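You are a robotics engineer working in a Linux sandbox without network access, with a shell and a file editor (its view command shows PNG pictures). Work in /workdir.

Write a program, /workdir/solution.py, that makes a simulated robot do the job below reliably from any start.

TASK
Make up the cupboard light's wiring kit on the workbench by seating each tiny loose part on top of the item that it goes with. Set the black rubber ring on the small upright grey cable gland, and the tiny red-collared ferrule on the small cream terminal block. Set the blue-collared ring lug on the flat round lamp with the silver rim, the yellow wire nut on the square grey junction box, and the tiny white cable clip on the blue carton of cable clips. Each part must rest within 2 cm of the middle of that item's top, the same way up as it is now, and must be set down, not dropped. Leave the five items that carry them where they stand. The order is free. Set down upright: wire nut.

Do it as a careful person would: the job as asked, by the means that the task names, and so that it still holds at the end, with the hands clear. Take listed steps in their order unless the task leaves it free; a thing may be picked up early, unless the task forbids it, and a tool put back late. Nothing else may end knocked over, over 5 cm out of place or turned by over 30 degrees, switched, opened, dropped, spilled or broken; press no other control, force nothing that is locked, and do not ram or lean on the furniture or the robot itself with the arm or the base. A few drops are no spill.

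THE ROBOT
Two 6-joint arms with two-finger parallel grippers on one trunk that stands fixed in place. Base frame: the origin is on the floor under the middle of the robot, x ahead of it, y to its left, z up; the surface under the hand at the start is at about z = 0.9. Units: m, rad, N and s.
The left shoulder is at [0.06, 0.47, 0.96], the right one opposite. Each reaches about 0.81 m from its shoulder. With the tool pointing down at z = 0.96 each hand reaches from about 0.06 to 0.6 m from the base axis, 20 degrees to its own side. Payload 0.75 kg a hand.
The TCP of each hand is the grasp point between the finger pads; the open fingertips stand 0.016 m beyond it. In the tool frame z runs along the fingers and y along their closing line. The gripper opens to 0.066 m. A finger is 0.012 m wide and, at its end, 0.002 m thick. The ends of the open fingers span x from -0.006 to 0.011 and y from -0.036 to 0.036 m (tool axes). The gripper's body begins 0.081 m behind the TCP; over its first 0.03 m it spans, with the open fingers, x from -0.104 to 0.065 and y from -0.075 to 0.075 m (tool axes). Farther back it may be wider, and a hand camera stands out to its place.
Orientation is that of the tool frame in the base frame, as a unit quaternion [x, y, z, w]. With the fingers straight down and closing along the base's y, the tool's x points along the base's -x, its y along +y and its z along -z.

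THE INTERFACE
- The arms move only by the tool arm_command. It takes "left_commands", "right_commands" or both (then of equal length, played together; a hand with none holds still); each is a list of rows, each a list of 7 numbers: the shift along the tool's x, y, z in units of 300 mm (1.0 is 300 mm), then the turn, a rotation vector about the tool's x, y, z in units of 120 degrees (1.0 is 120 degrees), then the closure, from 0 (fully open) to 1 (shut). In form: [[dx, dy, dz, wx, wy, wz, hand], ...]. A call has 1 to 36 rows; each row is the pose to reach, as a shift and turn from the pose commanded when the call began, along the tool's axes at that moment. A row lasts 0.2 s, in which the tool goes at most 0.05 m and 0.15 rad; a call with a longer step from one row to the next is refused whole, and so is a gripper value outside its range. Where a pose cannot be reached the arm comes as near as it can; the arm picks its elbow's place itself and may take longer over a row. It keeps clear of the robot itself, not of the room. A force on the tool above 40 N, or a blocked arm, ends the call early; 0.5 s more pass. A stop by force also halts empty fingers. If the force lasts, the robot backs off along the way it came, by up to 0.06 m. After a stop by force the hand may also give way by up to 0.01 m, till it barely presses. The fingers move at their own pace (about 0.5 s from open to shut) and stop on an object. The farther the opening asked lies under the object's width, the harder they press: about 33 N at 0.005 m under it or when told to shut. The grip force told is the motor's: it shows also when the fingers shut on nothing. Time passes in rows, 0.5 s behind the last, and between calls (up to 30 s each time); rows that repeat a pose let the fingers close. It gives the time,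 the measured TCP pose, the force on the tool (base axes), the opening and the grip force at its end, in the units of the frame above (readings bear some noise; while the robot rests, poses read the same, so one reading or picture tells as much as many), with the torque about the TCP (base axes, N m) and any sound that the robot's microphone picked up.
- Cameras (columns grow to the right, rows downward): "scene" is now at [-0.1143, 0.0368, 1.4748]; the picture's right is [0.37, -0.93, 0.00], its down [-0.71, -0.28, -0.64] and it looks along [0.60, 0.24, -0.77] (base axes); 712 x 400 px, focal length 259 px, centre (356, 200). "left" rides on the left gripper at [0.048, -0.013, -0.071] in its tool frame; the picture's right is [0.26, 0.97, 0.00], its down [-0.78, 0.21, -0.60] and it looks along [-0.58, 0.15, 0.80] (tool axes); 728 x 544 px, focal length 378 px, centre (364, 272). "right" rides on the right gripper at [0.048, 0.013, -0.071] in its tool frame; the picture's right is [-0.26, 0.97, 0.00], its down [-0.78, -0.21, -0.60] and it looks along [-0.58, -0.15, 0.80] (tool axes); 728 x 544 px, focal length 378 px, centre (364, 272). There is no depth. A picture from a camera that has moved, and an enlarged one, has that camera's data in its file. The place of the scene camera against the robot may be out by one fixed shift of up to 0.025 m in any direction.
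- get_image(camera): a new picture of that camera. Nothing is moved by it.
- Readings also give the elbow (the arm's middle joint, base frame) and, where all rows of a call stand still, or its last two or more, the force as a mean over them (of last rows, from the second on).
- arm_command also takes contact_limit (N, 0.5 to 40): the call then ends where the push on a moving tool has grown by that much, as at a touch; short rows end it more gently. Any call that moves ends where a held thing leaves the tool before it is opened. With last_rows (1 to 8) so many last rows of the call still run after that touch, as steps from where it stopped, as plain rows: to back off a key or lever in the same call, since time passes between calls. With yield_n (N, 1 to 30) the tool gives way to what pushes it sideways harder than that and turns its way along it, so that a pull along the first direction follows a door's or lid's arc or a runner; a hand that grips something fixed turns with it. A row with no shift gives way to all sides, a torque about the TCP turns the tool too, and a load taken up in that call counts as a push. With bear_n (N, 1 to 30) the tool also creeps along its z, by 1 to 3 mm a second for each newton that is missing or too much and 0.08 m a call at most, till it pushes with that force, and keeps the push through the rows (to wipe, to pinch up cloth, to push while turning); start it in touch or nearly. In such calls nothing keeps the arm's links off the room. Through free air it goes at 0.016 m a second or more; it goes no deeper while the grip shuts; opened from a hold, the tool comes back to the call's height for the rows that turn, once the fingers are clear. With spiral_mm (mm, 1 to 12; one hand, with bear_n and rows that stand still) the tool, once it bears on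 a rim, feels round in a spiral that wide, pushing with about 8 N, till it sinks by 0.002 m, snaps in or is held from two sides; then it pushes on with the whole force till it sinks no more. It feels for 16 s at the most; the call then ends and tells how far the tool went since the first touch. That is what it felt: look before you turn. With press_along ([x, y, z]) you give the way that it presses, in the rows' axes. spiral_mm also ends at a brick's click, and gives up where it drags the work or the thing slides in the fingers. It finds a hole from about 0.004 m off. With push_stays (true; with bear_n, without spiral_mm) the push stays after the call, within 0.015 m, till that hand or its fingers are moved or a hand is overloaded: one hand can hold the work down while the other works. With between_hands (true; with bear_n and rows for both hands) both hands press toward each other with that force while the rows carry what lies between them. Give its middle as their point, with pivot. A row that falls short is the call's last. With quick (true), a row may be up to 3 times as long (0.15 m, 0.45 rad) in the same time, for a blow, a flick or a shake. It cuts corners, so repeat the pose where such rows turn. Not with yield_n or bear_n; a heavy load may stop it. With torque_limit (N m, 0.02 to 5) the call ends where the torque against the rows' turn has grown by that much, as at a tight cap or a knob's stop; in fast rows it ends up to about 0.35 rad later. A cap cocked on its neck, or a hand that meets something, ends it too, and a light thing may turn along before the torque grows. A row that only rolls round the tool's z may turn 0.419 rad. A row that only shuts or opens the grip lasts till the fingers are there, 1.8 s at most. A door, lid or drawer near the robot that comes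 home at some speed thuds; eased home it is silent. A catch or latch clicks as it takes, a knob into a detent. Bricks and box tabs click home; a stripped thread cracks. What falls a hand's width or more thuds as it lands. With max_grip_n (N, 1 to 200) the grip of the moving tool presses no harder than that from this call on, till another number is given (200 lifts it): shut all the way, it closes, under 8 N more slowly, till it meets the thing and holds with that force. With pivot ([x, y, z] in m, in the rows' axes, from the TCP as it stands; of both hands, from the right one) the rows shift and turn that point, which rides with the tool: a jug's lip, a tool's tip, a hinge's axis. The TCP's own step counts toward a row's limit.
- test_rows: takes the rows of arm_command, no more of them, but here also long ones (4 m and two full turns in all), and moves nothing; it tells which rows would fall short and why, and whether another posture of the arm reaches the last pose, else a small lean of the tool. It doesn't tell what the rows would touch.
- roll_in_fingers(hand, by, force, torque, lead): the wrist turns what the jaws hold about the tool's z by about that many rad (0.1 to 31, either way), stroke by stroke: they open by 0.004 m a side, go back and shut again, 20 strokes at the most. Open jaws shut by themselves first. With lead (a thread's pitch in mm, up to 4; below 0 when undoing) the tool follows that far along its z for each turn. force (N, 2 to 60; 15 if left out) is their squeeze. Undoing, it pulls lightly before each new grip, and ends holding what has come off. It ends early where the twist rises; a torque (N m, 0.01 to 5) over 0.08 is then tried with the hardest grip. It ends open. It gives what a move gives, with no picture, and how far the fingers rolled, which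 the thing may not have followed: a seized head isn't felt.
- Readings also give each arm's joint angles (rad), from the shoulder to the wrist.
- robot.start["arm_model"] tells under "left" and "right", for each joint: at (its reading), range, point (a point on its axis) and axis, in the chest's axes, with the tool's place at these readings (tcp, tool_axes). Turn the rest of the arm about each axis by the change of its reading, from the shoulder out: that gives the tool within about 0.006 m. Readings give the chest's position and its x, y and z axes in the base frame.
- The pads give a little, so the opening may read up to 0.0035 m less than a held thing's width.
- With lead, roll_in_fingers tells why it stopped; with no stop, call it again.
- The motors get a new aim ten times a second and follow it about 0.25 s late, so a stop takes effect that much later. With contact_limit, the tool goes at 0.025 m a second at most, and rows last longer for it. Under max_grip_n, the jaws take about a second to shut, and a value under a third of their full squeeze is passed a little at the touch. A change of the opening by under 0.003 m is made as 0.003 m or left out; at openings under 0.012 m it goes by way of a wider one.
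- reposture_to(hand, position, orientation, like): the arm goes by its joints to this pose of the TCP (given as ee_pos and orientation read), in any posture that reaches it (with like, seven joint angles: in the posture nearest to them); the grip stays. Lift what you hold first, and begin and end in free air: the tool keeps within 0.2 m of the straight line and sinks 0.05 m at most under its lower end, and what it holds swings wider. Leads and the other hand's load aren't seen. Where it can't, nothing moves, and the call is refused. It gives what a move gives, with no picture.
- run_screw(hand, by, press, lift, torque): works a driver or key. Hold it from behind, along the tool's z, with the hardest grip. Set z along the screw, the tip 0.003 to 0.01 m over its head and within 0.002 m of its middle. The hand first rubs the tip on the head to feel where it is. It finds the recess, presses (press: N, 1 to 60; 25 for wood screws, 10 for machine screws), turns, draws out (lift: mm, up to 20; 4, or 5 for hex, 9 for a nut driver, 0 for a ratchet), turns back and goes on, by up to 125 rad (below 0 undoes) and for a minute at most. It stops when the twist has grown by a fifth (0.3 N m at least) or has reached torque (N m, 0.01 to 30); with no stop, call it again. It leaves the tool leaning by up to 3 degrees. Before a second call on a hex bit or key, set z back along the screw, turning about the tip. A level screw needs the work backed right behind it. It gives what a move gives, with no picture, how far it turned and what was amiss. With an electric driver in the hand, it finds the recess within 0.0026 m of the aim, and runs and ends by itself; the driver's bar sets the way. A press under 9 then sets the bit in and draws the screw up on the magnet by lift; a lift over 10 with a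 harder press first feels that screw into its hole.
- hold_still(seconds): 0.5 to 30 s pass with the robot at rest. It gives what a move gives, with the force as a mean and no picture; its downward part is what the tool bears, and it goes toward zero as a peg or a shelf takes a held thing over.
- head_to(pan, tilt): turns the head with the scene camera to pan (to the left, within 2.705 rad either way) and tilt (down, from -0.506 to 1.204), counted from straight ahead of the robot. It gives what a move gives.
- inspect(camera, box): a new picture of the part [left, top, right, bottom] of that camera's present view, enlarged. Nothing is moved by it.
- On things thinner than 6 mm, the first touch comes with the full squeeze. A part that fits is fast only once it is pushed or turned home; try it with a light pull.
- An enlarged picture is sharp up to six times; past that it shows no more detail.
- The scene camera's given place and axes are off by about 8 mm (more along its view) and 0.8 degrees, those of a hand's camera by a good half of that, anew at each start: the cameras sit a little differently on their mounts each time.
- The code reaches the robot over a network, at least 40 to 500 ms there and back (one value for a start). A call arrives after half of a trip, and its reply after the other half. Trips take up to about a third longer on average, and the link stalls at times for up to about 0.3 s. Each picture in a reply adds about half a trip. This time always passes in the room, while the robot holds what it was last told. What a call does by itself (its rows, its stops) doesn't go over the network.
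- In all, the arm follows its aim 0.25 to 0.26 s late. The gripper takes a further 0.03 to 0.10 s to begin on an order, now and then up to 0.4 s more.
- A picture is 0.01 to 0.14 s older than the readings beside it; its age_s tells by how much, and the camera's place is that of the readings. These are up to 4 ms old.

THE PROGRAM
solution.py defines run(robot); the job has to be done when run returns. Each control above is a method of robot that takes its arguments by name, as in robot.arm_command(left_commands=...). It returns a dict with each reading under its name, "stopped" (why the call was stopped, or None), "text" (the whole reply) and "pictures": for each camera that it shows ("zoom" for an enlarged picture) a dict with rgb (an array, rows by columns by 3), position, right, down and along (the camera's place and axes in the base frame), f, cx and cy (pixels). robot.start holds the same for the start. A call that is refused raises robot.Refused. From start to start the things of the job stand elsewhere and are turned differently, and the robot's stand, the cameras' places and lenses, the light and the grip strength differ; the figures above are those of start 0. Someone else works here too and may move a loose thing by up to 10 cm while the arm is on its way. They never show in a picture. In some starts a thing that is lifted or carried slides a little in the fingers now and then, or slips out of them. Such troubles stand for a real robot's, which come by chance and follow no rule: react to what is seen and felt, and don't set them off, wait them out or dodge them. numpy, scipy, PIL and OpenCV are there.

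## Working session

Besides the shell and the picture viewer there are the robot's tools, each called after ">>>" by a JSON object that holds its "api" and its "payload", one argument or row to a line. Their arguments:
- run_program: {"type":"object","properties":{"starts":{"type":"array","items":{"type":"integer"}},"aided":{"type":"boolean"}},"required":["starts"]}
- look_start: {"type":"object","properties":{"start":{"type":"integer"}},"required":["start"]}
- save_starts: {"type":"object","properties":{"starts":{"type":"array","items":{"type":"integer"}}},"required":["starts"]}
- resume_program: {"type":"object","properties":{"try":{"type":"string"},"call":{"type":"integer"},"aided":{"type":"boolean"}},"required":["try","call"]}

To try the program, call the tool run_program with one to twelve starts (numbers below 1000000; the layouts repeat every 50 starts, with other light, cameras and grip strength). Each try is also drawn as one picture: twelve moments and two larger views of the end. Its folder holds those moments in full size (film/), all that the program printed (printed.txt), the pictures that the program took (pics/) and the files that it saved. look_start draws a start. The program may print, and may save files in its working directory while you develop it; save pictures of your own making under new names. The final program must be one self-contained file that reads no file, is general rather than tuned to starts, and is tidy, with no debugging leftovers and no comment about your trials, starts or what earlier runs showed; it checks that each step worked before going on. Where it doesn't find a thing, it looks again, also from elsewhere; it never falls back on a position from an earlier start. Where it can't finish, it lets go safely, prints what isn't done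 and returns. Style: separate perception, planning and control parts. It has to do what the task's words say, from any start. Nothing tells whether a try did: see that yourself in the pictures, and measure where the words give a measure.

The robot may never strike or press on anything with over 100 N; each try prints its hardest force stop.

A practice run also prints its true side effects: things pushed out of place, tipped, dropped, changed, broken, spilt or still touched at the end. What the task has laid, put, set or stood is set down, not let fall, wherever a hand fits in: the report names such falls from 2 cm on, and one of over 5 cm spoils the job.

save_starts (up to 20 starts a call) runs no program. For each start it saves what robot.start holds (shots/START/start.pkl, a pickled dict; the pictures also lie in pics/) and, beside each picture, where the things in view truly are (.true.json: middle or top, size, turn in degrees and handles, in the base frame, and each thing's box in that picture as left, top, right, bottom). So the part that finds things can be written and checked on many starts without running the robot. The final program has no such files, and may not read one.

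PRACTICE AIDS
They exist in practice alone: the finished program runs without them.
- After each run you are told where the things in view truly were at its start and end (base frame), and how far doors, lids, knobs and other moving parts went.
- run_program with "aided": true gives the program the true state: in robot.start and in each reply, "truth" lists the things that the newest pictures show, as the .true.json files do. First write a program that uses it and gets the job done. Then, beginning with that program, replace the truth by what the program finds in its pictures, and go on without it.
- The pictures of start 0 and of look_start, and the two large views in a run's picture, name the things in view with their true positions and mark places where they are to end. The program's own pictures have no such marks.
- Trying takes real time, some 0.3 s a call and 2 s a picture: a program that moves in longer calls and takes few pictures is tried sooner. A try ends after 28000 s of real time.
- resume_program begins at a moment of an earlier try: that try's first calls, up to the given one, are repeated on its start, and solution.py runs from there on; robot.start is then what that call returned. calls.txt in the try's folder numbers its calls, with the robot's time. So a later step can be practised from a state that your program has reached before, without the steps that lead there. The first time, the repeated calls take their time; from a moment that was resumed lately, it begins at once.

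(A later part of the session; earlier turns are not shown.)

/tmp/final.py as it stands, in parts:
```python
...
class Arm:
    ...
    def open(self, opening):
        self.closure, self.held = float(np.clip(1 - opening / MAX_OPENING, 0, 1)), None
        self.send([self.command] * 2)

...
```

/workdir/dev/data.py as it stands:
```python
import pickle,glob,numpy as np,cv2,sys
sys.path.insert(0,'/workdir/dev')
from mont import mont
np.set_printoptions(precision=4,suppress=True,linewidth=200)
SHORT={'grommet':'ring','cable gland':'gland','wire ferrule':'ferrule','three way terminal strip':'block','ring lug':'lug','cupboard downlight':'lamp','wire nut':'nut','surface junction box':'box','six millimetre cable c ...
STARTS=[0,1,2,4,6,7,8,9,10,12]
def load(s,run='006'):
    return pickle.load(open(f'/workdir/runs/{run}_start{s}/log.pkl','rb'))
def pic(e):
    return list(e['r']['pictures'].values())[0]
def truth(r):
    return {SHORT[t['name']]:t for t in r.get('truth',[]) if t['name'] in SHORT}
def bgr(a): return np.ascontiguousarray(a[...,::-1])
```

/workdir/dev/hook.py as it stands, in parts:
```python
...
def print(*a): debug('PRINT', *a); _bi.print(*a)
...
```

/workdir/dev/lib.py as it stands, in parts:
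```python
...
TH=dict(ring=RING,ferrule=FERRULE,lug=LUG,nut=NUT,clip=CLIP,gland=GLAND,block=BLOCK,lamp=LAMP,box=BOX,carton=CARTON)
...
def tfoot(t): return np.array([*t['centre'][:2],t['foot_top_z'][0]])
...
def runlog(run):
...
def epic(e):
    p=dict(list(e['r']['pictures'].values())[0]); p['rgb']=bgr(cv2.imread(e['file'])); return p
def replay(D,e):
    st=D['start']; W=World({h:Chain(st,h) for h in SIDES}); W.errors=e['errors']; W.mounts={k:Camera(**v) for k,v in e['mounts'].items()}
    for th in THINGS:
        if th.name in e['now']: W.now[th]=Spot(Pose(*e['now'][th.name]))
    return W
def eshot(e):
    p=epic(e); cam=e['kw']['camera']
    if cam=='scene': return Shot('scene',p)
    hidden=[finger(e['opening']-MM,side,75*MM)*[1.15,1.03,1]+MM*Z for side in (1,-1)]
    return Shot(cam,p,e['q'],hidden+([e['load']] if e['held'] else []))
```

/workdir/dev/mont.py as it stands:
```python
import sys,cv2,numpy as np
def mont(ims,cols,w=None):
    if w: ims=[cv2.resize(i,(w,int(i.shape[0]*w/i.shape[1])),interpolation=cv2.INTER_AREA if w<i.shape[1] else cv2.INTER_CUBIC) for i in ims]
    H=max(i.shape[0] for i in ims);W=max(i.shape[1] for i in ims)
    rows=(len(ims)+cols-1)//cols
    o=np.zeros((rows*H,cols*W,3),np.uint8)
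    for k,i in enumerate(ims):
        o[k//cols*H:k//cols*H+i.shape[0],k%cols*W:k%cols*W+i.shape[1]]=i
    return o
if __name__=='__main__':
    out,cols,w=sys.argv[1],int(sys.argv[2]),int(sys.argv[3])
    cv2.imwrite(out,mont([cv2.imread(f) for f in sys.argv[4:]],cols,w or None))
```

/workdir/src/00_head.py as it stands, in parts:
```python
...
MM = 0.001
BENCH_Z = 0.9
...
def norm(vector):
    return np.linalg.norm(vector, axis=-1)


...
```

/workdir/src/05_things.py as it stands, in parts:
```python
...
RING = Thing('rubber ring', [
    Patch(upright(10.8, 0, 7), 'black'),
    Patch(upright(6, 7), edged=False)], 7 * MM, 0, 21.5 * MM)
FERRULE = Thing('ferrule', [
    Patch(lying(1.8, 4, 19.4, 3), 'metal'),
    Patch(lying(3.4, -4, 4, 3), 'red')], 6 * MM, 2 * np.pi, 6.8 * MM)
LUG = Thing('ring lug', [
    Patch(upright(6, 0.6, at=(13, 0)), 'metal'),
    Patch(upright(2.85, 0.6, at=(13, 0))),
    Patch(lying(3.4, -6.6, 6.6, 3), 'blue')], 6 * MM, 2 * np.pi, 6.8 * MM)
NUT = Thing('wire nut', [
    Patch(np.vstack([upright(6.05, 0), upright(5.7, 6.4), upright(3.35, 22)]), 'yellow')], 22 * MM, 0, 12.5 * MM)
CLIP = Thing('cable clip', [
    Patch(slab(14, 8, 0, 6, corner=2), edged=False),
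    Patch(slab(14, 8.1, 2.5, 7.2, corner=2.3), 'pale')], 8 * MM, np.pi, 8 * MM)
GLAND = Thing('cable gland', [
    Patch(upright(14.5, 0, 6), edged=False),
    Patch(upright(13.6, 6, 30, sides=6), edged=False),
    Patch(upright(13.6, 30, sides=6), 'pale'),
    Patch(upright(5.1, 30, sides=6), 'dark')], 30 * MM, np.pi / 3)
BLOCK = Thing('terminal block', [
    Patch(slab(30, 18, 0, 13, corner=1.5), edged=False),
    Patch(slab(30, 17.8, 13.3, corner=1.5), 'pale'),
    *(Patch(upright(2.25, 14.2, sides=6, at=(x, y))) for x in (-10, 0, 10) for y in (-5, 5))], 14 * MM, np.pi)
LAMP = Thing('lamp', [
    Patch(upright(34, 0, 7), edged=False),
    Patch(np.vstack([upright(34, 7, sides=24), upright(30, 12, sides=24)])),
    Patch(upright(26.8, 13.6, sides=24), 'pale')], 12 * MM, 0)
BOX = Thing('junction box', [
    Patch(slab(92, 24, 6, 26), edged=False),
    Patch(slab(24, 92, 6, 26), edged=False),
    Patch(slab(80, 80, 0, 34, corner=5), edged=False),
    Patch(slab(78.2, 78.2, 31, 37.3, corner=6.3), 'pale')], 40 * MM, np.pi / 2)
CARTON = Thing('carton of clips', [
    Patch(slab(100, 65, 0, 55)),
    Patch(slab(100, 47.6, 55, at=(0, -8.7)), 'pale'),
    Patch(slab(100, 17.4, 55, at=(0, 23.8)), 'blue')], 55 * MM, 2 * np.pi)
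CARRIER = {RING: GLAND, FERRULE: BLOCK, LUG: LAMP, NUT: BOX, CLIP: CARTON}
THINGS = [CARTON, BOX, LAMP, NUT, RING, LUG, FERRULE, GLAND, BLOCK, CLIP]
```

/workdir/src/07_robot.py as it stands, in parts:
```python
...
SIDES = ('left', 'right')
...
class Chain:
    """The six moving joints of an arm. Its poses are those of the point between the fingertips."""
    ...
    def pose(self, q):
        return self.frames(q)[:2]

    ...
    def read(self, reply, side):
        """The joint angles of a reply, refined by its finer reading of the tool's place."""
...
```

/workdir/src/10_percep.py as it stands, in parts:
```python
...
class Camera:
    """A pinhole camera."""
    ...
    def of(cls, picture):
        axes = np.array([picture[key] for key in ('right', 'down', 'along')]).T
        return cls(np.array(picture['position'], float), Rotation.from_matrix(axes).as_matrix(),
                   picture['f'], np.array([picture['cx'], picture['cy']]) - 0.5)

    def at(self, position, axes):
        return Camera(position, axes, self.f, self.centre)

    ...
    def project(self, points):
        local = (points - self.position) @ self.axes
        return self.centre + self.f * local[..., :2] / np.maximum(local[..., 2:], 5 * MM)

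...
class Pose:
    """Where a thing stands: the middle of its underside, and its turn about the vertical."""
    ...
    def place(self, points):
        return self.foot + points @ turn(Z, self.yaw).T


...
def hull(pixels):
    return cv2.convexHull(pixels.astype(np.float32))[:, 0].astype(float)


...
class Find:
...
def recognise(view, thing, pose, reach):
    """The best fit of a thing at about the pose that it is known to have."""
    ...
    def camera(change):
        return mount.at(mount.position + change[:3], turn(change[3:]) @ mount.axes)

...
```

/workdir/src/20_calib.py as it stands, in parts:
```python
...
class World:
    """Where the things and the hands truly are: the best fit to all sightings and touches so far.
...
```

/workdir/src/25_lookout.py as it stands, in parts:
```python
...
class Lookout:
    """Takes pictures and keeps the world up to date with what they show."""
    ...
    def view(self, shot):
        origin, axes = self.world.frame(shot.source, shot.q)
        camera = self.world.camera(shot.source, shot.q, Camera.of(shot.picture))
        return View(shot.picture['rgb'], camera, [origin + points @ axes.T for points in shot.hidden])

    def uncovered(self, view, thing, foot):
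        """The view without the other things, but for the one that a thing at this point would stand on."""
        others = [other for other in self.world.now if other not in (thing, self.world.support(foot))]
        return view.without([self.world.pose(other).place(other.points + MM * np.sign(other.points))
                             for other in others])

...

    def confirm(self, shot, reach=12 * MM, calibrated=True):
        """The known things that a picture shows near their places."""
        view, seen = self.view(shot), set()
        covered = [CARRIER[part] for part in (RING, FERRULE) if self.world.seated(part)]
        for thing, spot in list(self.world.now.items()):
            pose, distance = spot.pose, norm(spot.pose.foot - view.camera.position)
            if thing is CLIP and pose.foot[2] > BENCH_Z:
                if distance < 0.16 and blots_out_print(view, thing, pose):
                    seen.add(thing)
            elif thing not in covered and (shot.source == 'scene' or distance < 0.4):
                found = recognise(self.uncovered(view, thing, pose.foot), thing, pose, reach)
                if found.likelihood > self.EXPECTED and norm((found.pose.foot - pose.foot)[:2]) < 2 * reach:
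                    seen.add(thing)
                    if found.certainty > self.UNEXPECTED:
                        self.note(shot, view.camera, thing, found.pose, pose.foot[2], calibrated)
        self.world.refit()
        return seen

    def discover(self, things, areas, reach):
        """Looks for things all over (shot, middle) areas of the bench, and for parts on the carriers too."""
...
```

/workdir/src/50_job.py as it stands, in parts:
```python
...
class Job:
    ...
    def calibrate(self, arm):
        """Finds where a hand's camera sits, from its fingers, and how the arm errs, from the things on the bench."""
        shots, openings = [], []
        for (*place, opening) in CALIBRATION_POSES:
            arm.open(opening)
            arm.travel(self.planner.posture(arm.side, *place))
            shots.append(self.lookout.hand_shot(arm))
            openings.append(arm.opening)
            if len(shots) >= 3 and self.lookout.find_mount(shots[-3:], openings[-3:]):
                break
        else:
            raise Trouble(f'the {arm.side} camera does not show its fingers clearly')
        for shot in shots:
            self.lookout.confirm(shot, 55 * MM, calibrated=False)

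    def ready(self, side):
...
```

```bash
cd /workdir; cp solution.py solution_clean_v5.py; cp -r src src_v5; cat dev/build.sh; cat dev/hook.py; ls dev
```

```text
#!/bin/sh
# build.sh [extra python line]
cd /workdir && cat src/*.py dev/hook.py > solution.py && echo "$1" >> solution.py && python -c "import solution"


# ---------------------------------------------------------------- development hook
import pickle as _pk, traceback as _tb, time as _time, builtins as _bi
np.set_printoptions(precision=1, suppress=True, linewidth=200)
_FAULTS = []
_LOG = []; _LINES = []; _FINDS = []; _STATE = dict(call=0, t=0, truth={})
_SHORT={'grommet':'ring','cable gland':'gland','wire ferrule':'ferrule','three way terminal strip':'block','ring lug':'lug','cupboard downlight':'lamp','wire nut':'nut','surface junction box':'box','six millimetre cable clip':'clip','cable clip box':'carton'}
def debug(*a):
    _LINES.append('[%d %.0fs] ' % (_STATE['call'], _STATE['t']) + ' '.join('%.2f' % x if isinstance(x, (float, np.floating)) else str(x) for x in a))
def print(*a): debug('PRINT', *a); _bi.print(*a)
class _Spy:
    def __init__(s, robot): s.r = robot; s.start = robot.start; s.Refused = robot.Refused
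    def __getattr__(s, name):
        f = getattr(s.r, name)
        def call(**kw):
            if name == 'arm_command' and _STATE.pop('stop', None): kw['contact_limit'] = 0.5
            r = f(**kw); _STATE['call'] += 1; _STATE['t'] = r.get('t', _STATE['t'])
            keep = {k: v for k, v in r.items() if k not in ('pictures', 'truth', 'text')}
            keep['pictures'] = {k: {a: b for a, b in p.items() if a != 'rgb'} for k, p in r.get('pictures', {}).items()}
            T = {_SHORT[t['name']]: t for t in r.get('truth', []) if t['name'] in _SHORT}; keep['truth'] = T
            ch = []
            for n, t in T.items():
                o = _STATE['truth'].get(n); v = (*t['centre'], t['yaw'], t['tilt'])
                if o and (max(abs(a - b) for a, b in zip(o[:3], v[:3])) > 0.0011 or abs(o[3] - v[3]) > 2 or abs(o[4] - v[4]) > 2): ch.append('%s %s' % (n, ' '.join('%g' % x for x in v)))
                _STATE['truth'][n] = v
            if ch: debug('    truth:', '; '.join(ch))
            if r.get('stopped'): debug('STOP', r['stopped'])
            e = dict(name=name, call=_STATE['call'], r=keep, kw={k: v for k, v in kw.items() if 'commands' not in k})
            if r.get('pictures') and 'job' in _STATE:
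                j = _STATE['job']; a = j.arms.get(kw.get('camera')) if hasattr(j, 'arms') else None
                e.update(errors={k: v.copy() for k, v in j.world.errors.items()}, mounts={k: v.__dict__ for k, v in j.world.mounts.items()},
                         now={t.name: (sp.pose.foot, sp.pose.yaw) for t, sp in j.world.now.items()})
                if a: e.update(q=a.q, opening=a.opening, held=a.held and a.held.name, load=a.load)
            _LOG.append(e)
            return r
        return call
def _wrap(owner, name):
    def deco(g):
        f = getattr(owner, name) if owner else globals()[name]
        w = lambda *a, **k: g(f, *a, **k)
        setattr(owner, name, w) if owner else globals().__setitem__(name, w)
    return deco
def _fault(kind, thing):
    key = kind + ':' + thing.name.split()[-1]
    if key in _FAULTS: _FAULTS.remove(key); debug('FAULT', key); return True
@_wrap(Arm, 'follow')
def _(f, s, path, speed):
    if s.held and speed == QUICK and len(path) > 3:
        if _fault('drop', s.held):
            f(s, path[:len(path) // 2], speed); s.closure = 0.55; s.send([s.command]); s.closure = 1.0; s.send([s.command] * 6); return False
        if _fault('stop', s.held): _STATE['stop'] = True
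    q0, c0, w0 = s.q, s.command, s.ways
    r = f(s, path, speed)
    _LOG.append(dict(name='follow', side=s.side, q0=q0, c0=c0, w0=w0, qt=np.array(path[-1]), q=s.q, c=s.command, w=s.ways, speed=speed, n=len(path), done=r, call=_STATE['call']))
    return r
@_wrap(Job, '__init__')
def _(f, s, robot): f(s, robot); _STATE['job'] = s
@_wrap(Job, 'take')
def _(f, s, arm, part, stance):
    f(s, arm, part, stance)
    carrier = CARRIER.get(part)
    if carrier and _fault('moved', carrier):
        pose = s.world.pose(carrier); s.world.set(carrier, Pose(pose.foot + [-0.045, 0.03, 0], pose.yaw))
@_wrap(Planner, 'next_move')
def _(f, s, part):
    m = f(s, part)
    debug('PART' if s.world.support(m.goal) else 'RELAY', part.name, round(m.cost, 2), *['%s%d q%.1f' % (t.side[0], round(np.degrees(t.lean)), t.q[2]) for t in (m.take, m.put)])
    return m
@_wrap(None, 'fit_mount')
def _(f, *a): r = f(*a); debug('mount', r[1]); return r
@_wrap(Arm, 'touch_down')
def _(f, s, tip, tool):
    f(s, tip, tool); _STATE['tip'] = tip; debug('PT' if s.held else 'T', (s.pose[0] - tip) / MM)
@_wrap(Arm, 'release')
def _(f, s, opening):
    if _PICS: _STATE['job'].lookout.hand_shot(s)
    debug('VARIANT', 'two'); f(s, opening); debug('E', (s.pose[0] - _STATE['tip']) / MM)
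@_wrap(Arm, 'grip')
def _(f, s, *a):
    try: f(s, *a)
    finally: debug('G', s.opening / MM)
    if _PICS: _STATE['job'].lookout.hand_shot(s)
@_wrap(None, 'recognise')
def _(f, view, thing, *a):
    r = f(view, thing, *a); _FINDS.append((_STATE['call'], thing.name, (r.quality, r.shown, r.pose.foot, r.pose.yaw))); return r
@_wrap(Job, 'survey')
def _(f, s):
    r = f(s); debug('survey unseen', [t.name for t in THINGS if t not in r], 'missing', [t.name for t in THINGS if t not in s.world.now]); return r
@_wrap(World, 'set')
def _(f, s, thing, pose): f(s, thing, pose); debug('    set', thing.name, pose.foot / MM)
_PICS = False
_run = run
def run(robot):
    t0 = _time.process_time()
    try: _run(_Spy(robot))
    except Exception: _LINES.append(_tb.format_exc()); _bi.print(_tb.format_exc()[-500:])
    finally:
        debug('end cpu', _time.process_time() - t0)
        open('debug.txt', 'w').write('\n'.join(_LINES) + '\n')
        _pk.dump(dict(start={k: v for k, v in robot.start.items() if k != 'pictures'}, log=_LOG, finds=_FINDS), open('log.pkl', 'wb'))
a1.py
a2.py
ba.py
ba2.py
base.py
build.sh
data.py
dbg.sh
dims.py
endview.py
fing.py
hook.py
inhand.py
layouts.py
lib.py
mock.py
mont.py
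mount.py
mounts.pkl
show.py
stress.py
survey_replay.py
t1.py
t10.py
t11.py
t12.py
t13.py
t14.py
t15.py
t16.py
t17.py
t18.py
t19.pkl
t19.py
t2.py
t20.py
t21.py
t22.pkl
t22.py
t23.py
t24.py
t25.py
t3.py
t4.py
t5.py
t6.py
t7.py
t8.py
t9.py
trace.py
verdict.py
```

```bash
cd /workdir; sh dev/build.sh; cat dev/dbg.sh dev/verdict.py | head -60; sed -n 1,40p dev/mock.py
```

```text
#!/bin/sh
# dbg.sh run : short digest of a try
for d in /workdir/runs/$1; do echo "== $d"; grep -v -E "truth:|    set|mount" $d/debug.txt | sed -E 's/^\[([0-9]+) [0-9]+s\]/\1/; s/ +/ /g' | tr '\n' '|' | sed -E 's/\|([0-9]+ (PART [a-z]|RELAY|PRINT|end))/\n\1/g'; echo; done
import sys, glob, pickle, numpy as np
PAIRS=dict(ferrule='block',ring='gland',lug='lamp',nut='box',clip='carton')
for d in sorted(glob.glob('/workdir/runs/'+sys.argv[1])):
    L=pickle.load(open(d+'/log.pkl','rb'))
    last={}; first={}; when={}
    for e in L['log']:
        for n,t in e.get('r',{}).get('truth',{}).items():
            last[n]=t; first.setdefault(n,t); when[n]=e['call']
    out=[]
    for p,c in PAIRS.items():
        if p in last and c in last:
            a,b=np.array(last[p]['centre']),np.array(last[c]['centre'])
            mv=np.linalg.norm(b-np.array(first[c]['centre']))*1000
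            out.append('%s %.0f dz%.0f t%.0f mv%.0f'%(p,np.linalg.norm((a-b)[:2])*1000,(a-b)[2]*1000,last[p]['tilt'],mv))
        else: out.append(p+' ?')
    print(d.split('/')[-1],' | '.join(out))
"""A crude stand-in for the robot, to test the program's logic offline: mock.py layout [events]"""
import sys,glob,pickle,os,numpy as np,cv2
sys.path.insert(0,'/workdir'); sys.path.insert(0,'/workdir/dev')
import solution as S
from solution import *
from data import truth,SHORT
import json
TH=dict(ring=RING,ferrule=FERRULE,lug=LUG,nut=NUT,clip=CLIP,gland=GLAND,block=BLOCK,lamp=LAMP,box=BOX,carton=CARTON)
LONG={v:k for k,v in SHORT.items()}
COL={'pale':(200,198,190),'metal':(170,170,170),'blue':(40,70,150),'red':(170,35,30),'yellow':(215,170,20),'dark':(50,50,50),'black':(22,22,22),None:(130,125,115)}
def layout(s):
    st=pickle.load(open(f'/workdir/shots/{s}/start.pkl','rb')); T={}
    for f in glob.glob(f'/workdir/shots/{s}/pics/*.true.json'):
        d=json.load(open(f)); d=d if isinstance(d,list) else d.get('things',d); T.update(truth(dict(truth=d)))
    return st,T
class Mock:
    class Refused(Exception): pass
    def __init__(m,s,events=()):
        m.start,T=layout(s); m.events=list(events); m.t=0; m.n=0
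        m.P={n:[TH[n],Pose(np.array([*t['centre'][:2],0.9]),np.radians(t['yaw']))] for n,t in T.items()}
        for n,xy in dict(lug=(0.33,-0.1),ferrule=(0.3,0.0),nut=(0.32,-0.28),clip=(0.3,0.3),ring=(0.3,0.15),box=(0.47,-0.3),lamp=(0.47,-0.15)).items():
            m.P.setdefault(n,[TH[n],Pose(np.array([*xy,0.9]),1.0)])
        m.ch={h:Chain(m.start,h) for h in SIDES}; m.q={h:m.ch[h].read(m.start,h) for h in SIDES}; m.c=dict(m.q); m.o=dict.fromkeys(SIDES,0.066); m.held=dict.fromkeys(SIDES)
        L=pickle.load(open('/workdir/runs/007_start1/log.pkl','rb'))['log']
        m.scene=[e for e in L if e['name']=='get_image'][0]['r']['pictures']['scene']
    def reply(m,stopped=None):
        r=dict(t=m.t,stopped=stopped,pictures={},text='')
        for h in SIDES:
            tip,tool=m.ch[h].pose(m.q[h]); r[h+'_ee_pos']=tip-tool@TIP; r[h+'_orientation']=Rotation.from_matrix(tool).as_quat(); r[h+'_opening']=m.o[h]
            r[h+'_joint angles']=list(np.insert(m.q[h],2,0)); r[h+'_contact_force']=[0,0,0]
        r['truth']=[dict(name=LONG[n],centre=list((p.foot+t.height/2*Z).round(3)),yaw=round(np.degrees(p.yaw)),tilt=0) for n,(t,p) in m.P.items()]
        return r
    def floor(m,xy):
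        return max([0.9]+[p.foot[2]+t.height for t,p in m.P.values() if t in CARRIER.values() and outside(hull(p.place(t.points)[:,:2]),xy[None])[0]<0])
    def go(m,h,c):
        ch=m.ch[h]; m.c[h]=c; q=m.q[h]; reach=ch.loads(q)[1]
        sag=np.array([0,-1-46*reach,-6,0,0,0])/1000; fr=np.array([3.8,5.6+31*reach,9.5,2,5.3,5.3])/1000
        q=np.clip(q,c-sag-fr,c-sag+fr); tip,tool=ch.pose(q); gap=lowest(tip,tool,m.o[h])-m.floor(tip[:2])
        if gap<-0.012: print('   MOCK: COLLISION',tip)
        if gap<0: q=ch.solve(tip-gap*Z,tool,q)
```

>>> {"api": "run_program", "payload": {
  "starts": [24]
}}

```text
start 24: the program ran to its end; ended at 291 s after 168 calls; force stops 0; side effects: none; picture: runs/021_start24/film.png
truly, at the start (base frame, m): wire nut middle [0.322, -0.242, 0.911], turned 71.0 degrees; surface junction box middle [0.459, -0.147, 0.92], turned -60.0 degrees; ring lug middle [0.295, 0.071, 0.903], turned -66.0 degrees; cupboard downlight middle [0.473, 0.019, 0.906], turned -55.0 degrees; wire ferrule middle [0.369, 0.062, 0.903], turned -155.0 degrees; three way terminal strip middle [0.386, 0.118, 0.907], turned 85.0 degrees; grommet middle [0.515, 0.18, 0.903], turned 102.0 degrees; cable gland middle [0.367, 0.215, 0.915], turned -122.0 degrees; cable clip box middle [0.399, 0.332, 0.927], turned 40.0 degrees; front panel dowel middle [0.584, 0.322, 0.931], slid to 0.0 (shut 0.0, open 0.01); middle panel dowel middle [0.664, 0.324, 0.931], slid to 0.0 (shut 0.0, open 0.01); hinge plate screw middle [0.637, -0.082, 0.928], turned to 0.0 degrees (shut 0.0, open 1080.0); hinge plate screw thread middle [0.637, -0.082, 0.923], slid to 0.0 (shut 0.0, open 0.009); cabinet side panel middle [0.7, 0.1, 0.913], turned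 -88.0 degrees; oak worktop offcut middle [0.64, 0.54, 0.914], turned -88.0 degrees; front runner screw middle [0.777, 0.292, 0.931], turned to 0.0 degrees (shut 0.0, open 1080.0)
truly, at the end (base frame, m): wire nut middle [0.457, -0.146, 0.951], turned 71.0 degrees; surface junction box middle [0.459, -0.147, 0.92], turned -60.0 degrees; cupboard downlight middle [0.474, 0.018, 0.906], turned -55.0 degrees; three way terminal strip middle [0.387, 0.117, 0.907], turned 85.0 degrees; grommet middle [0.368, 0.215, 0.933], turned 103.0 degrees; cable gland middle [0.369, 0.213, 0.915], turned -123.0 degrees; six millimetre cable clip middle [0.4, 0.332, 0.959], turned -30.0 degrees; cable clip box middle [0.4, 0.332, 0.927], turned 40.0 degrees; press-in hinge middle [0.364, -0.703, 0.912], turned -10.0 degrees; moisture meter power button middle [0.347, 0.745, 0.929], slid to -0.0 (shut 0.0, open 0.002); moisture meter middle [0.377, 0.751, 0.913], turned -78.0 degrees; distance meter power button middle [0.344, 0.843, 0.931], slid to -0.0 (shut 0.0, open 0.002); measure button middle [0.373, 0.84, 0.931], slid to -0.0 (shut 0.0, open 0.002); press-in hinge middle [0.334, -0.854, 0.912], turned 6.0 degrees; distance meter middle [0.37, 0.84, 0.914], turned -96.0 degrees; glue block middle [0.59, -0.57, 0.915], turned -76.0 degrees
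truly, parts that move: front panel dowel slides from 0 (shut) to 10 (open) mm: 0 at the start, 0 to 0 on the way, 0 at the end; middle panel dowel slides from 0 (shut) to 10 (open) mm: 0 at the start, 0 to 0 on the way, 0 at the end; hinge plate screw turns from 0 (shut) to 1080 (open) degrees: 0 at the start, 0 to 0 on the way, 0 at the end; hinge plate screw thread slides from 0 (shut) to 9 (open) mm: 0 at the start, 0 to 0 on the way, 0 at the end; front runner screw turns from 0 (shut) to 1080 (open) degrees: 0 at the start, 0 to 0 on the way, 0 at the end; moisture meter power button slides from 0 (shut) to 2 (open) mm: -0 at the start, -0 to -0 on the way, -0 at the end; distance meter power button slides from 0 (shut) to 2 (open) mm: -0 at the start, -0 to -0 on the way, -0 at the end; measure button slides from 0 (shut) to 2 (open) mm: -0 at the start, -0 to -0 on the way, -0 at the end
Trouble: the cable clip is out of reach.
```

```bash
cd /workdir; cat runs/021_start24/debug.txt | cut -c1-150; python - <<'E'
import pickle,numpy as np
np.set_printoptions(precision=4,suppress=True)
D=pickle.load(open('/workdir/runs/021_start24/log.pkl','rb'))
for c,n,f in D['finds']:
    if 'cable clip'==n: print(c,n,np.round(f[0],2),np.round(f[1],2),f[2],round(np.degrees(f[3])))
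for e in D['log']:
    if 'now' in e and 'cable clip' in e['now']: print(e['call'],e['kw'].get('camera'),e['now']['cable clip'][0],round(np.degrees(e['now']['cable clip'][1])))
E
```

```text
[11 16s]     set carton of clips [408.9 338.8 900. ]
[11 16s]     set junction box [ 459.9 -137.7  900. ]
[11 16s]     set lamp [477.5  26.4 900. ]
[11 16s]     set wire nut [ 324.5 -231.   900. ]
[11 16s]     set rubber ring [521.6 186.3 900. ]
[11 16s]     set ring lug [299.8  85.3 900. ]
[11 16s]     set ferrule [374.6  70.3 900. ]
[11 16s]     set cable gland [375.2 222.6 900. ]
[11 16s]     set terminal block [392.6 125.7 900. ]
[11 16s]     set cable clip [313.2 214.9 900. ]
[11 16s] survey unseen ['carton of clips', 'junction box', 'lamp', 'wire nut', 'rubber ring', 'ring lug', 'ferrule', 'cable gland', 'terminal block', 
[11 16s] PART ferrule 0.12 l0 q1.2 l0 q1.3
[20 42s] mount 61.00
[31 63s] T [ 0.3 -0.7 -1.1]
[33 67s] G 6.00
[41 80s] PT [ 0.2 -0.6  0. ]
[41 80s]     set ferrule [387.1 119.6 914. ]
[41 80s] VARIANT two
[43 83s] E [ 0.1 -0.6  0.1]
[45 85s] PART rubber ring 0.07 l10 q1.2 l10 q1.9
[55 101s] T [-0.5  1.   0.6]
[57 104s] G 20.60
[66 118s] PT [ 2.6 -1.2 -0.1]
[70 122s]     set rubber ring [368.9 216.9 930. ]
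[70 122s] VARIANT two
[72 124s] E [2.1 0.3 2.7]
[74 126s] PART ring lug 0.39 l25 q1.9 l25 q1.1
[84 141s] T [-0.1  1.4  0.2]
[86 145s] G 6.20
[95 159s] PT [ 1.3 -1.6  0.4]
[95 159s]     set ring lug [476.3  19.5 912. ]
[95 159s] VARIANT two
[97 162s] E [ 1.4 -1.8  0.7]
[99 163s] PART wire nut 0.02 r0 q2.0 r0 q1.0
[110 191s] mount 59.83
[119 208s] T [-0.6 -0.4  0.3]
[121 212s] G 12.00
[129 226s] PT [-1.5  1.2  0.6]
[129 226s]     set wire nut [ 457.2 -145.5  940. ]
[129 226s] VARIANT two
[131 228s] E [-1.5  1.8  0.9]
[133 230s] PRINT Trouble: the cable clip is out of reach.
[139 244s]     set cable clip [306.4 208.4 900. ]
[139 244s] survey unseen ['cable gland', 'terminal block', 'cable clip'] missing []
[139 244s] PART cable clip 0.20 l10 q2.1 l10 q1.9
[148 263s] T [ 0.1 -0.7  0.3]
[150 266s] G 7.40
[158 279s] PT [ 1.3 -0.3 -0.4]
[158 279s]     set cable clip [401.2 333.1 955. ]
[158 279s] VARIANT two
[160 282s] E [1.4 0.2 0.3]
[168 291s] survey unseen ['cable gland', 'terminal block', 'cable clip'] missing []
[168 291s] end cpu 28.59
20 cable clip 0.68 1.0 [0.3692 0.1992 0.8998] 21
20 cable clip 0.0 0.0 [0.3714 0.2062 0.9   ] 119
20 cable clip 0.0 0.05 [0.3682 0.2051 0.9   ] 0
24 cable clip 0.0 0.0 [0.374  0.2047 0.9   ] 119
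26 cable clip 0.0 0.0 [0.3752 0.2036 0.9   ] 119
32 cable clip 0.0 0.0 [0.3748 0.2039 0.9   ] 119
36 cable clip 0.0 0.0 [0.3753 0.2038 0.9   ] 119
45 cable clip 0.0 0.0 [0.3746 0.2039 0.9   ] 119
48 cable clip 0.0 0.0 [0.3745 0.2039 0.9   ] 119
50 cable clip 0.0 0.0 [0.3748 0.2039 0.9   ] 119
56 cable clip 0.0 0.0 [0.3743 0.2043 0.9   ] 119
60 cable clip 0.0 0.0 [0.3576 0.2121 0.9   ] 120
74 cable clip 0.0 0.01 [0.3745 0.2036 0.9   ] 119
77 cable clip 0.0 0.0 [0.3745 0.2035 0.9   ] 119
79 cable clip 0.0 0.0 [0.3753 0.204  0.9   ] 119
85 cable clip 0.0 0.0 [0.3753 0.2042 0.9   ] 119
89 cable clip 0.0 0.0 [0.3751 0.2043 0.9   ] 119
99 cable clip 0.0 0.0 [0.3751 0.2043 0.9   ] 119
139 cable clip 0.0 0.03 [0.3652 0.2043 0.9   ] 0
139 cable clip 0.0 0.02 [0.3646 0.2049 0.9   ] 168
139 cable clip 0.0 0.0 [0.375  0.2037 0.9   ] 119
142 cable clip 0.97 1.0 [0.3051 0.208  0.9002] 130
144 cable clip 0.97 1.0 [0.305  0.2083 0.9001] 130
149 cable clip 0.91 1.0 [0.3043 0.2084 0.9001] 130
14 left [0.3145 0.2154 0.9   ] 119
17 left [0.3145 0.2154 0.9   ] 119
20 left [0.3145 0.2154 0.9   ] 119
24 left [0.374  0.2047 0.9   ] 119
26 left [0.3752 0.2036 0.9   ] 119
32 left [0.3748 0.2039 0.9   ] 119
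36 left [0.3753 0.2038 0.9   ] 119
45 left [0.3746 0.2039 0.9   ] 119
48 left [0.3745 0.2039 0.9   ] 119
50 left [0.3748 0.2039 0.9   ] 119
56 left [0.3743 0.2043 0.9   ] 119
60 left [0.3742 0.2042 0.9   ] 119
74 left [0.3745 0.2036 0.9   ] 119
77 left [0.3745 0.2035 0.9   ] 119
79 left [0.3753 0.204  0.9   ] 119
85 left [0.3753 0.2042 0.9   ] 119
89 left [0.3751 0.2043 0.9   ] 119
99 left [0.3751 0.2043 0.9   ] 119
104 right [0.3753 0.2043 0.9   ] 119
107 right [0.3753 0.2043 0.9   ] 119
110 right [0.3753 0.2043 0.9   ] 119
113 right [0.3758 0.2044 0.9   ] 119
115 right [0.3748 0.2035 0.9   ] 119
120 right [0.3743 0.2029 0.9   ] 119
124 right [0.3747 0.2034 0.9   ] 119
133 right [0.3747 0.2034 0.9   ] 119
136 scene [0.375  0.2037 0.9   ] 119
137 scene [0.375  0.2037 0.9   ] 119
138 scene [0.375  0.2037 0.9   ] 119
139 scene [0.375  0.2037 0.9   ] 119
142 left [0.3064 0.2084 0.9   ] 120
144 left [0.3052 0.208  0.9   ] 130
149 left [0.3051 0.2081 0.9   ] 130
162 left [0.4012 0.3331 0.955 ] 149
165 scene [0.4012 0.3331 0.955 ] 149
166 scene [0.4012 0.3331 0.955 ] 149
167 scene [0.4012 0.3331 0.955 ] 149
168 scene [0.4012 0.3331 0.955 ] 149
```

```bash
cd /workdir; cat > dev/t26.py <<'E'
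import sys
sys.path.insert(0,'/workdir/dev')
from lib import *
D=runlog('021_start24')
e20=D['pics'][24]
e=D['pics'][14]
W=replay(D,e); W.mounts={k:Camera(**v) for k,v in e20['mounts'].items()}
L=Lookout(None,W); sh=eshot(e); v=L.view(sh)
u=L.uncovered(v,CLIP,W.pose(CLIP).foot)
im=bgr(v.rgb).copy(); im[u.visible<0.5]=(im[u.visible<0.5]*0.55).astype(np.uint8)
f=recognise(u,CLIP,W.pose(CLIP),55*MM); print(f)
for p,c in ((W.pose(CLIP),(0,255,255)),(f.pose,(0,0,255))):
    cv2.polylines(im,[hull(v.camera.project(p.place(CLIP.points))).astype(np.int32)],True,c,1)
cv2.imwrite('pics/t26.png',im)
E
python dev/t26.py
```

```text
Find(pose=Pose(foot=array([0.3692, 0.1992, 0.8998]), yaw=np.float64(0.37313830616727345)), quality=np.float64(0.6811057045316893), shown=np.float64(1.0))
```

View /workdir/pics/t26.png

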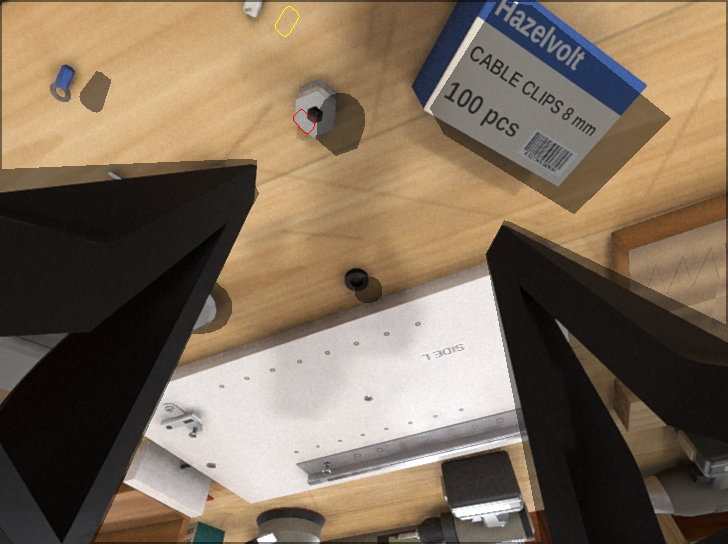

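```bash
cd /workdir; python - <<'E'
import re
p='src/05_things.py'; s=open(p).read()
s=s.replace("""THINGS = [CARTON, BOX, LAMP, NUT, RING, LUG, FERRULE, GLAND, BLOCK, CLIP]
""","""DISTINCT = [CARTON, BOX, LAMP, NUT, RING, LUG, FERRULE]
PLAIN = [GLAND, BLOCK, CLIP]        # small and pale, so that one may pass for another
THINGS = DISTINCT + PLAIN
""")
open(p,'w').write(s)
p='src/25_lookout.py'; s=open(p).read()
s=s.replace("def confirm(self, shot, reach=12 * MM, calibrated=True):","def confirm(self, shot, reach=12 * MM, things=THINGS, calibrated=True):")
s=s.replace("""        for thing, spot in list(self.world.now.items()):
            pose, distance = spot.pose, norm(spot.pose.foot - view.camera.position)
""","""        for thing in filter(self.world.pose, things):
            pose = self.world.pose(thing)
            distance = norm(pose.foot - view.camera.position)
""")
open(p,'w').write(s)
p='src/50_job.py'; s=open(p).read()
s=s.replace("""        for shot in shots:
            self.lookout.confirm(shot, 55 * MM, calibrated=False)
""","""        for (things, reach), shot in product(((DISTINCT, 55 * MM), (PLAIN, 20 * MM)), shots):
            self.lookout.confirm(shot, reach, things, calibrated=False)
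""")
open(p,'w').write(s)
E
diff -r src_v5 src; ls runs/*/log.pkl | sed 's/runs.//; s/_start.*//' | uniq -c; nproc; ls shots | tr '\n' ' '
cat > dev/t27.py <<'E'
"""old against new calibration, on the first calibration of each logged run"""
import sys,json,os,copy
sys.path.insert(0,'/workdir/dev')
from lib import *
from multiprocessing import Pool
cv2.setNumThreads(1)
def one(run):
    try:
        D=runlog(run)
    except Exception as ex: return run,None
    E=[D['pics'][k] for k in sorted(D['pics'])]
    if 'now' not in E[-1]: return run,None
    sc=E[0]; Zs=E[1:4]; H=[]
    for e in E[4:]:
        if e['kw']['camera'] in e['mounts']: mount=e['mounts'][e['kw']['camera']]; break
        H.append(e)
    if any(e['kw']['camera']=='scene' for e in H) or len({e['kw']['camera'] for e in H})!=1: return run,None
    side=H[0]['kw']['camera']
    T={}
    for e in D['log']:
        if e['call']<=H[-1]['call']: T.update(e.get('r',{}).get('truth',{}))
    if not T:
        for f in glob.glob(f'/workdir/shots/{int(run.split("start")[1])%50}/pics/*.true.json'): T.update(truth(dict(truth=json.load(open(f))['things'])))
    out=[]
    W=World({h:Chain(D['start'],h) for h in SIDES}); whole=Camera.of(epic(sc))
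    W.mounts['head']=whole; W.mounts['scene']=whole.at(np.zeros(3),np.eye(3)); L=Lookout(None,W)
    L.discover(THINGS,[(eshot(e),np.array([0.41,y,BENCH_Z])) for e,y in zip(Zs,(0.3,0,-0.3))],0.2)
    W.mounts[side]=Camera(**mount); shots=[eshot(e) for e in H]
    saved=(dict(W.errors),[(s,s.pose.foot.copy(),s.pose.yaw,list(s.sightings)) for s in W.spots])
    for plan in ([(THINGS,55*MM)],[(DISTINCT,55*MM),(PLAIN,20*MM)]):
        W.errors=dict(saved[0])
        for s,f,y,si in saved[1]: s.pose=Pose(f.copy(),y); s.sightings=list(si)
        for (things,reach),shot in product(plan,shots): L.confirm(shot,reach,things,calibrated=False)
        err=np.array([(W.pose(TH[n]).foot-tfoot(t))[:2] for n,t in T.items() if W.pose(TH[n])])/MM
        n=sum(len(s.sightings) for s in W.spots)-len(W.spots); nd=sum(len(W.now[t].sightings)-1 for t in DISTINCT if t in W.now)
        out.append((n,nd,norm(np.median(err,0)),norm(err-np.median(err,0)).max()))
    return run,out
if __name__=='__main__':
    runs=sorted(os.path.basename(os.path.dirname(f)) for f in glob.glob('/workdir/runs/0*/log.pkl') if os.path.basename(os.path.dirname(f))>='009')
    R=[]
    with Pool(os.cpu_count()) as p:
        for run,out in p.imap(one,runs):
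            if out:
                R.append(out)
                if max(out[0][3],out[1][3])>6 or out[1][0]<out[0][0] or out[1][1]<5: print(run,np.round(out,1).tolist(),flush=True)
    R=np.array(R); print(len(R),'mean',R.mean(0),'min',R.min(0),'max',R.max(0),sep='\n')
E
OMP_NUM_THREADS=1 OPENBLAS_NUM_THREADS=1 timeout 570 python dev/t27.py
```

```text
diff -r src_v5/05_things.py src/05_things.py
90c90,92
< THINGS = [CARTON, BOX, LAMP, NUT, RING, LUG, FERRULE, GLAND, BLOCK, CLIP]
---
> DISTINCT = [CARTON, BOX, LAMP, NUT, RING, LUG, FERRULE]
> PLAIN = [GLAND, BLOCK, CLIP]        # small and pale, so that one may pass for another
> THINGS = DISTINCT + PLAIN
diff -r src_v5/25_lookout.py src/25_lookout.py
74c74
<     def confirm(self, shot, reach=12 * MM, calibrated=True):
---
>     def confirm(self, shot, reach=12 * MM, things=THINGS, calibrated=True):
78,79c78,80
<         for thing, spot in list(self.world.now.items()):
<             pose, distance = spot.pose, norm(spot.pose.foot - view.camera.position)
---
>         for thing in filter(self.world.pose, things):
>             pose = self.world.pose(thing)
>             distance = norm(pose.foot - view.camera.position)
diff -r src_v5/50_job.py src/50_job.py
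49,50c49,50
<         for shot in shots:
<             self.lookout.confirm(shot, 55 * MM, calibrated=False)
---
>         for (things, reach), shot in product(((DISTINCT, 55 * MM), (PLAIN, 20 * MM)), shots):
>             self.lookout.confirm(shot, reach, things, calibrated=False)
      1 002
      1 003
      1 004
      1 005
     10 006
      2 007
      4 008
      6 009
      6 010
      8 011
      3 012
     10 013
      3 014
      4 015
      4 016
      3 017
      4 018
      1 021
2
0 1 10 11 12 13 14 15 16 17 18 19 2 20 21 22 23 24 25 26 27 28 29 3 4 5 6 7 8 9 009_start0 [[12.0, 5.0, 2.8, 7.1], [12.0, 5.0, 2.9, 7.0]]
009_start12 [[6.0, 6.0, 13.2, 7.0], [6.0, 6.0, 13.2, 7.0]]
009_start2 [[9.0, 4.0, 6.9, 6.0], [10.0, 4.0, 6.5, 6.0]]
009_start6 [[7.0, 4.0, 8.5, 4.3], [7.0, 4.0, 8.4, 4.5]]
009_start8 [[8.0, 3.0, 2.5, 6.0], [8.0, 3.0, 2.9, 6.2]]
010_start1 [[7.0, 4.0, 4.3, 5.4], [7.0, 4.0, 4.3, 5.4]]
010_start3 [[6.0, 4.0, 3.1, 7.1], [6.0, 4.0, 3.1, 7.1]]
010_start9 [[12.0, 6.0, 1.9, 6.2], [12.0, 6.0, 1.9, 6.2]]
011_start11 [[9.0, 4.0, 6.5, 7.1], [8.0, 4.0, 5.9, 7.5]]
011_start13 [[12.0, 7.0, 10.0, 6.5], [13.0, 7.0, 11.0, 6.6]]
011_start14 [[11.0, 7.0, 9.1, 7.4], [11.0, 7.0, 9.1, 7.4]]
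011_start17 [[11.0, 5.0, 8.9, 7.8], [11.0, 5.0, 8.7, 7.9]]
012_start51 [[7.0, 4.0, 9.6, 10.7], [7.0, 4.0, 9.6, 10.7]]
012_start57 [[8.0, 8.0, 6.8, 6.8], [8.0, 8.0, 6.8, 6.8]]
013_start102 [[2.0, 0.0, 3.8, 1.1], [1.0, 0.0, 17.4, 2.0]]
013_start106 [[7.0, 3.0, 2.9, 5.9], [7.0, 3.0, 3.2, 5.8]]
013_start1063 [[10.0, 5.0, 2.3, 7.2], [10.0, 5.0, 2.6, 7.1]]
013_start108 [[7.0, 3.0, 4.2, 5.7], [7.0, 3.0, 4.2, 5.7]]
013_start112 [[7.0, 7.0, 6.4, 7.2], [7.0, 7.0, 6.4, 7.2]]
013_start30017 [[11.0, 5.0, 6.8, 6.3], [11.0, 5.0, 6.7, 6.4]]
014_start105 [[9.0, 5.0, 3.3, 6.2], [9.0, 5.0, 3.3, 6.2]]
014_start1063 [[10.0, 5.0, 1.6, 6.1], [10.0, 5.0, 1.7, 6.3]]
015_start2001 [[7.0, 4.0, 5.9, 7.5], [7.0, 4.0, 5.8, 7.5]]
015_start2052 [[9.0, 3.0, 6.4, 5.8], [9.0, 3.0, 7.0, 5.9]]
015_start2157 [[8.0, 8.0, 3.1, 7.7], [8.0, 8.0, 3.1, 7.7]]
016_start3004 [[11.0, 6.0, 4.1, 6.6], [11.0, 6.0, 4.2, 6.7]]
016_start3056 [[8.0, 4.0, 5.6, 5.7], [9.0, 4.0, 7.8, 6.1]]
016_start3109 [[10.0, 4.0, 5.8, 4.9], [10.0, 4.0, 5.4, 4.9]]
016_start3162 [[11.0, 5.0, 1.6, 6.1], [11.0, 5.0, 1.9, 6.0]]
017_start4008 [[6.0, 2.0, 1.6, 4.9], [6.0, 2.0, 1.7, 4.9]]
017_start4060 [[10.0, 4.0, 8.3, 5.5], [10.0, 4.0, 8.1, 5.6]]
017_start4114 [[11.0, 6.0, 12.5, 9.1], [11.0, 6.0, 12.6, 9.1]]
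018_start5061 [[8.0, 3.0, 3.3, 6.9], [8.0, 3.0, 3.3, 7.2]]
018_start5168 [[11.0, 6.0, 3.4, 6.3], [11.0, 6.0, 3.4, 6.3]]
52
mean
[[9.0192 5.3077 4.875  5.9494]
 [9.0385 5.3077 5.1738 6.0068]]
min
[[2.     0.     0.6574 1.0577]
 [1.     0.     0.5796 1.9791]]
max
[[13.      9.     13.1839 10.7161]
 [13.      9.     17.4494 10.7318]]
```

```bash
cd /workdir; python - <<'E'
p='src/50_job.py'; s=open(p).read()
s=s.replace("""        for (things, reach), shot in product(((DISTINCT, 55 * MM), (PLAIN, 20 * MM)), shots):
            self.lookout.confirm(shot, reach, things, calibrated=False)
""","""        for things, shot in product((DISTINCT, PLAIN), shots):
            self.lookout.confirm(shot, 55 * MM, things, calibrated=False)
""")
open(p,'w').write(s)
p='dev/t27.py'; s=open(p).read()
s=s.replace("(PLAIN,20*MM)","(PLAIN,55*MM)").replace("    out=[]\n","    out=[]\n    if 'start24' in run: T['clip']=dict(centre=[0.305,0.208],foot_top_z=[0.9])\n").replace("max(out[0][3],out[1][3])>6 or out[1][0]<out[0][0] or out[1][1]<5","max(out[0][3],out[1][3])>9 or out[1][0]<out[0][0] or out[1][1]<3")
open(p,'w').write(s)
E
OMP_NUM_THREADS=1 OPENBLAS_NUM_THREADS=1 timeout 570 python dev/t27.py; head -30 runs/013_start102/debug.txt | cut -c1-140 | grep -v "set "; python dev/mont.py pics/t27.png 3 560 $(ls runs/013_start102/pics/*_{left,right}.png | grep -v 000_ | sort | head -3)
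```

```text
011_start11 [[9.0, 4.0, 6.5, 7.1], [8.0, 4.0, 5.9, 7.5]]
012_start51 [[7.0, 4.0, 9.6, 10.7], [7.0, 4.0, 9.6, 10.7]]
013_start102 [[2.0, 0.0, 3.8, 1.1], [2.0, 0.0, 3.8, 1.1]]
017_start4008 [[6.0, 2.0, 1.6, 4.9], [6.0, 2.0, 1.7, 4.9]]
017_start4114 [[11.0, 6.0, 12.5, 9.1], [11.0, 6.0, 12.6, 9.1]]
021_start24 [[11.0, 7.0, 3.1, 69.3], [11.0, 7.0, 2.0, 5.8]]
52
mean
[[9.0192 5.3077 4.8717 7.1733]
 [9.0577 5.3077 4.9113 5.9897]]
min
[[2.     0.     0.6574 1.0577]
 [2.     0.     0.5796 1.0577]]
max
[[13.      9.     13.1839 69.2778]
 [13.      9.     13.1796 10.7318]]
[11 18s] survey unseen ['carton of clips', 'junction box', 'lamp', 'wire nut', 'rubber ring', 'ring lug', 'ferrule', 'cable gland', 'termina
[20 45s] mount 46.00
[49 108s] mount 53.17
[58 125s] PART ferrule 0.75 l25 q1.5 l25 q1.0
[72 157s] T [-1.  -0.5  0.9]
[74 161s]     truth: ferrule 0.436 0.069 0.903 123 3
[74 161s] G 6.00
[75 162s]     truth: ferrule 0.436 0.069 0.918 123 2
[76 166s]     truth: ferrule 0.522 0.06 0.957 136 2
[78 168s]     truth: ferrule 0.524 0.057 0.935 136 2
[79 170s]     truth: ferrule 0.524 0.056 0.919 135 2
[80 171s]     truth: ferrule 0.527 0.056 0.925 136 3
[81 173s]     truth: ferrule 0.525 0.055 0.924 136 3
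[82 175s]     truth: ferrule 0.526 0.056 0.917 136 0
[84 178s] PT [ 2.  -1.6 -0.2]
[90 184s] E [0.4 0.3 0.9]
[93 188s] PART rubber ring 0.14 l10 q1.0 l10 q1.2
[102 206s] T [-1.2 -0.4  0.3]
```

View /workdir/pics/t27.png

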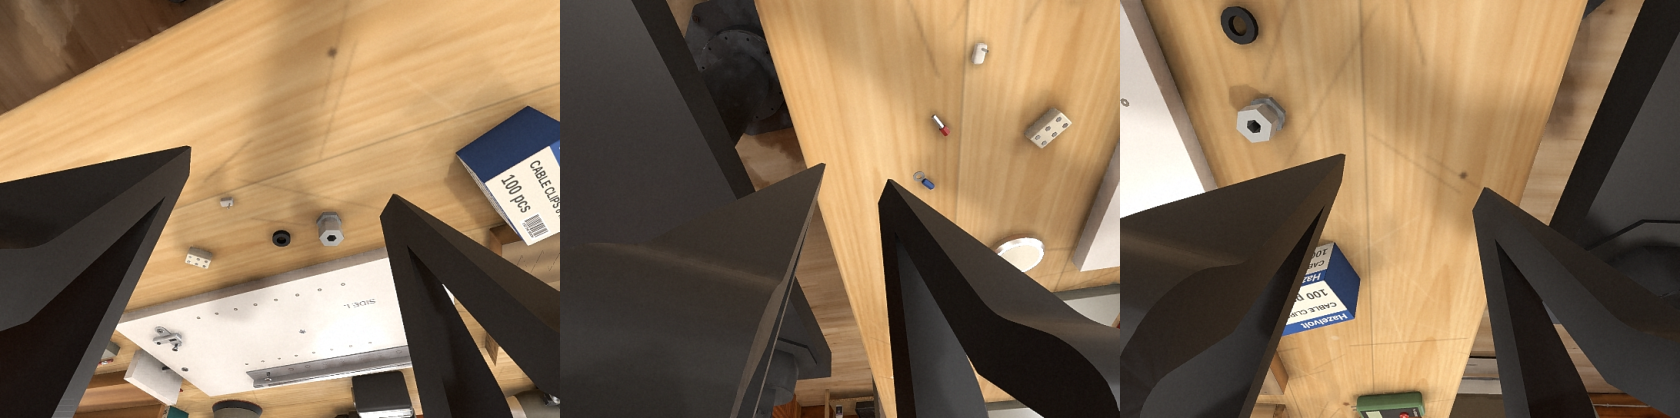

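```bash
cd /workdir; cat > dev/t28.py <<'E'
import sys,json,os,copy
sys.path.insert(0,'/workdir/dev')
from lib import *
D=runlog(sys.argv[1]); E=[D['pics'][k] for k in sorted(D['pics'])]
sc=E[0]; Zs=E[1:4]; H=E[4:7]; side=H[0]['kw']['camera']
W=World({h:Chain(D['start'],h) for h in SIDES}); whole=Camera.of(epic(sc))
W.mounts['head']=whole; W.mounts['scene']=whole.at(np.zeros(3),np.eye(3)); L=Lookout(None,W)
L.discover(THINGS,[(eshot(e),np.array([0.41,y,BENCH_Z])) for e,y in zip(Zs,(0.3,0,-0.3))],0.2)
print([t.name for t in W.now])
W.mounts[side]=Camera(**E[7]['mounts'][side]); ims=[]
for things,e in product((DISTINCT,PLAIN),H):
    shot=eshot(e); v=L.view(shot); im=bgr(v.rgb).copy()
    for t in filter(W.pose,things):
        p=W.pose(t); u=L.uncovered(v,t,p.foot); f=recognise(u,t,p,55*MM)
        print(e['call'],t.name,round(f.quality,2),round(f.shown,2),(f.pose.foot-p.foot)/MM)
        for q,c in ((p,(0,255,255)),(f.pose,(0,0,255))):
            cv2.polylines(im,[hull(v.camera.project(q.place(t.points))).astype(np.int32)],True,c,1)
    L.confirm(shot,55*MM,things,calibrated=False); ims.append(im)
cv2.imwrite('pics/t28.png',mont(ims,3,600))
E
python dev/t28.py 013_start102; grep -m2 survey runs/013_start102/debug.txt
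```

```text
['carton of clips', 'cable gland']
14 carton of clips 0.45 0.78 [-25.813   25.4052  -0.7144]
17 carton of clips 0.0 0.0 [0. 0. 0.]
20 carton of clips 0.56 0.67 [-14.8904   8.0401  -0.0738]
14 cable gland 1.0 1.0 [ 8.2893 36.6931  0.1505]
17 cable gland 0.0 0.0 [0. 0. 0.]
20 cable gland 1.0 1.0 [-0.7828 -4.1078  0.3851]
[11 18s] survey unseen ['carton of clips', 'junction box', 'lamp', 'wire nut', 'rubber ring', 'ring lug', 'ferrule', 'cable gland', 'terminal block', 'cable clip'] missing ['junction box', 'lamp', 'rubber ring', 'ring lug', 'ferrule', 'terminal block', 'cable clip']
[192 378s] survey unseen ['wire nut', 'cable gland', 'terminal block'] missing []
```

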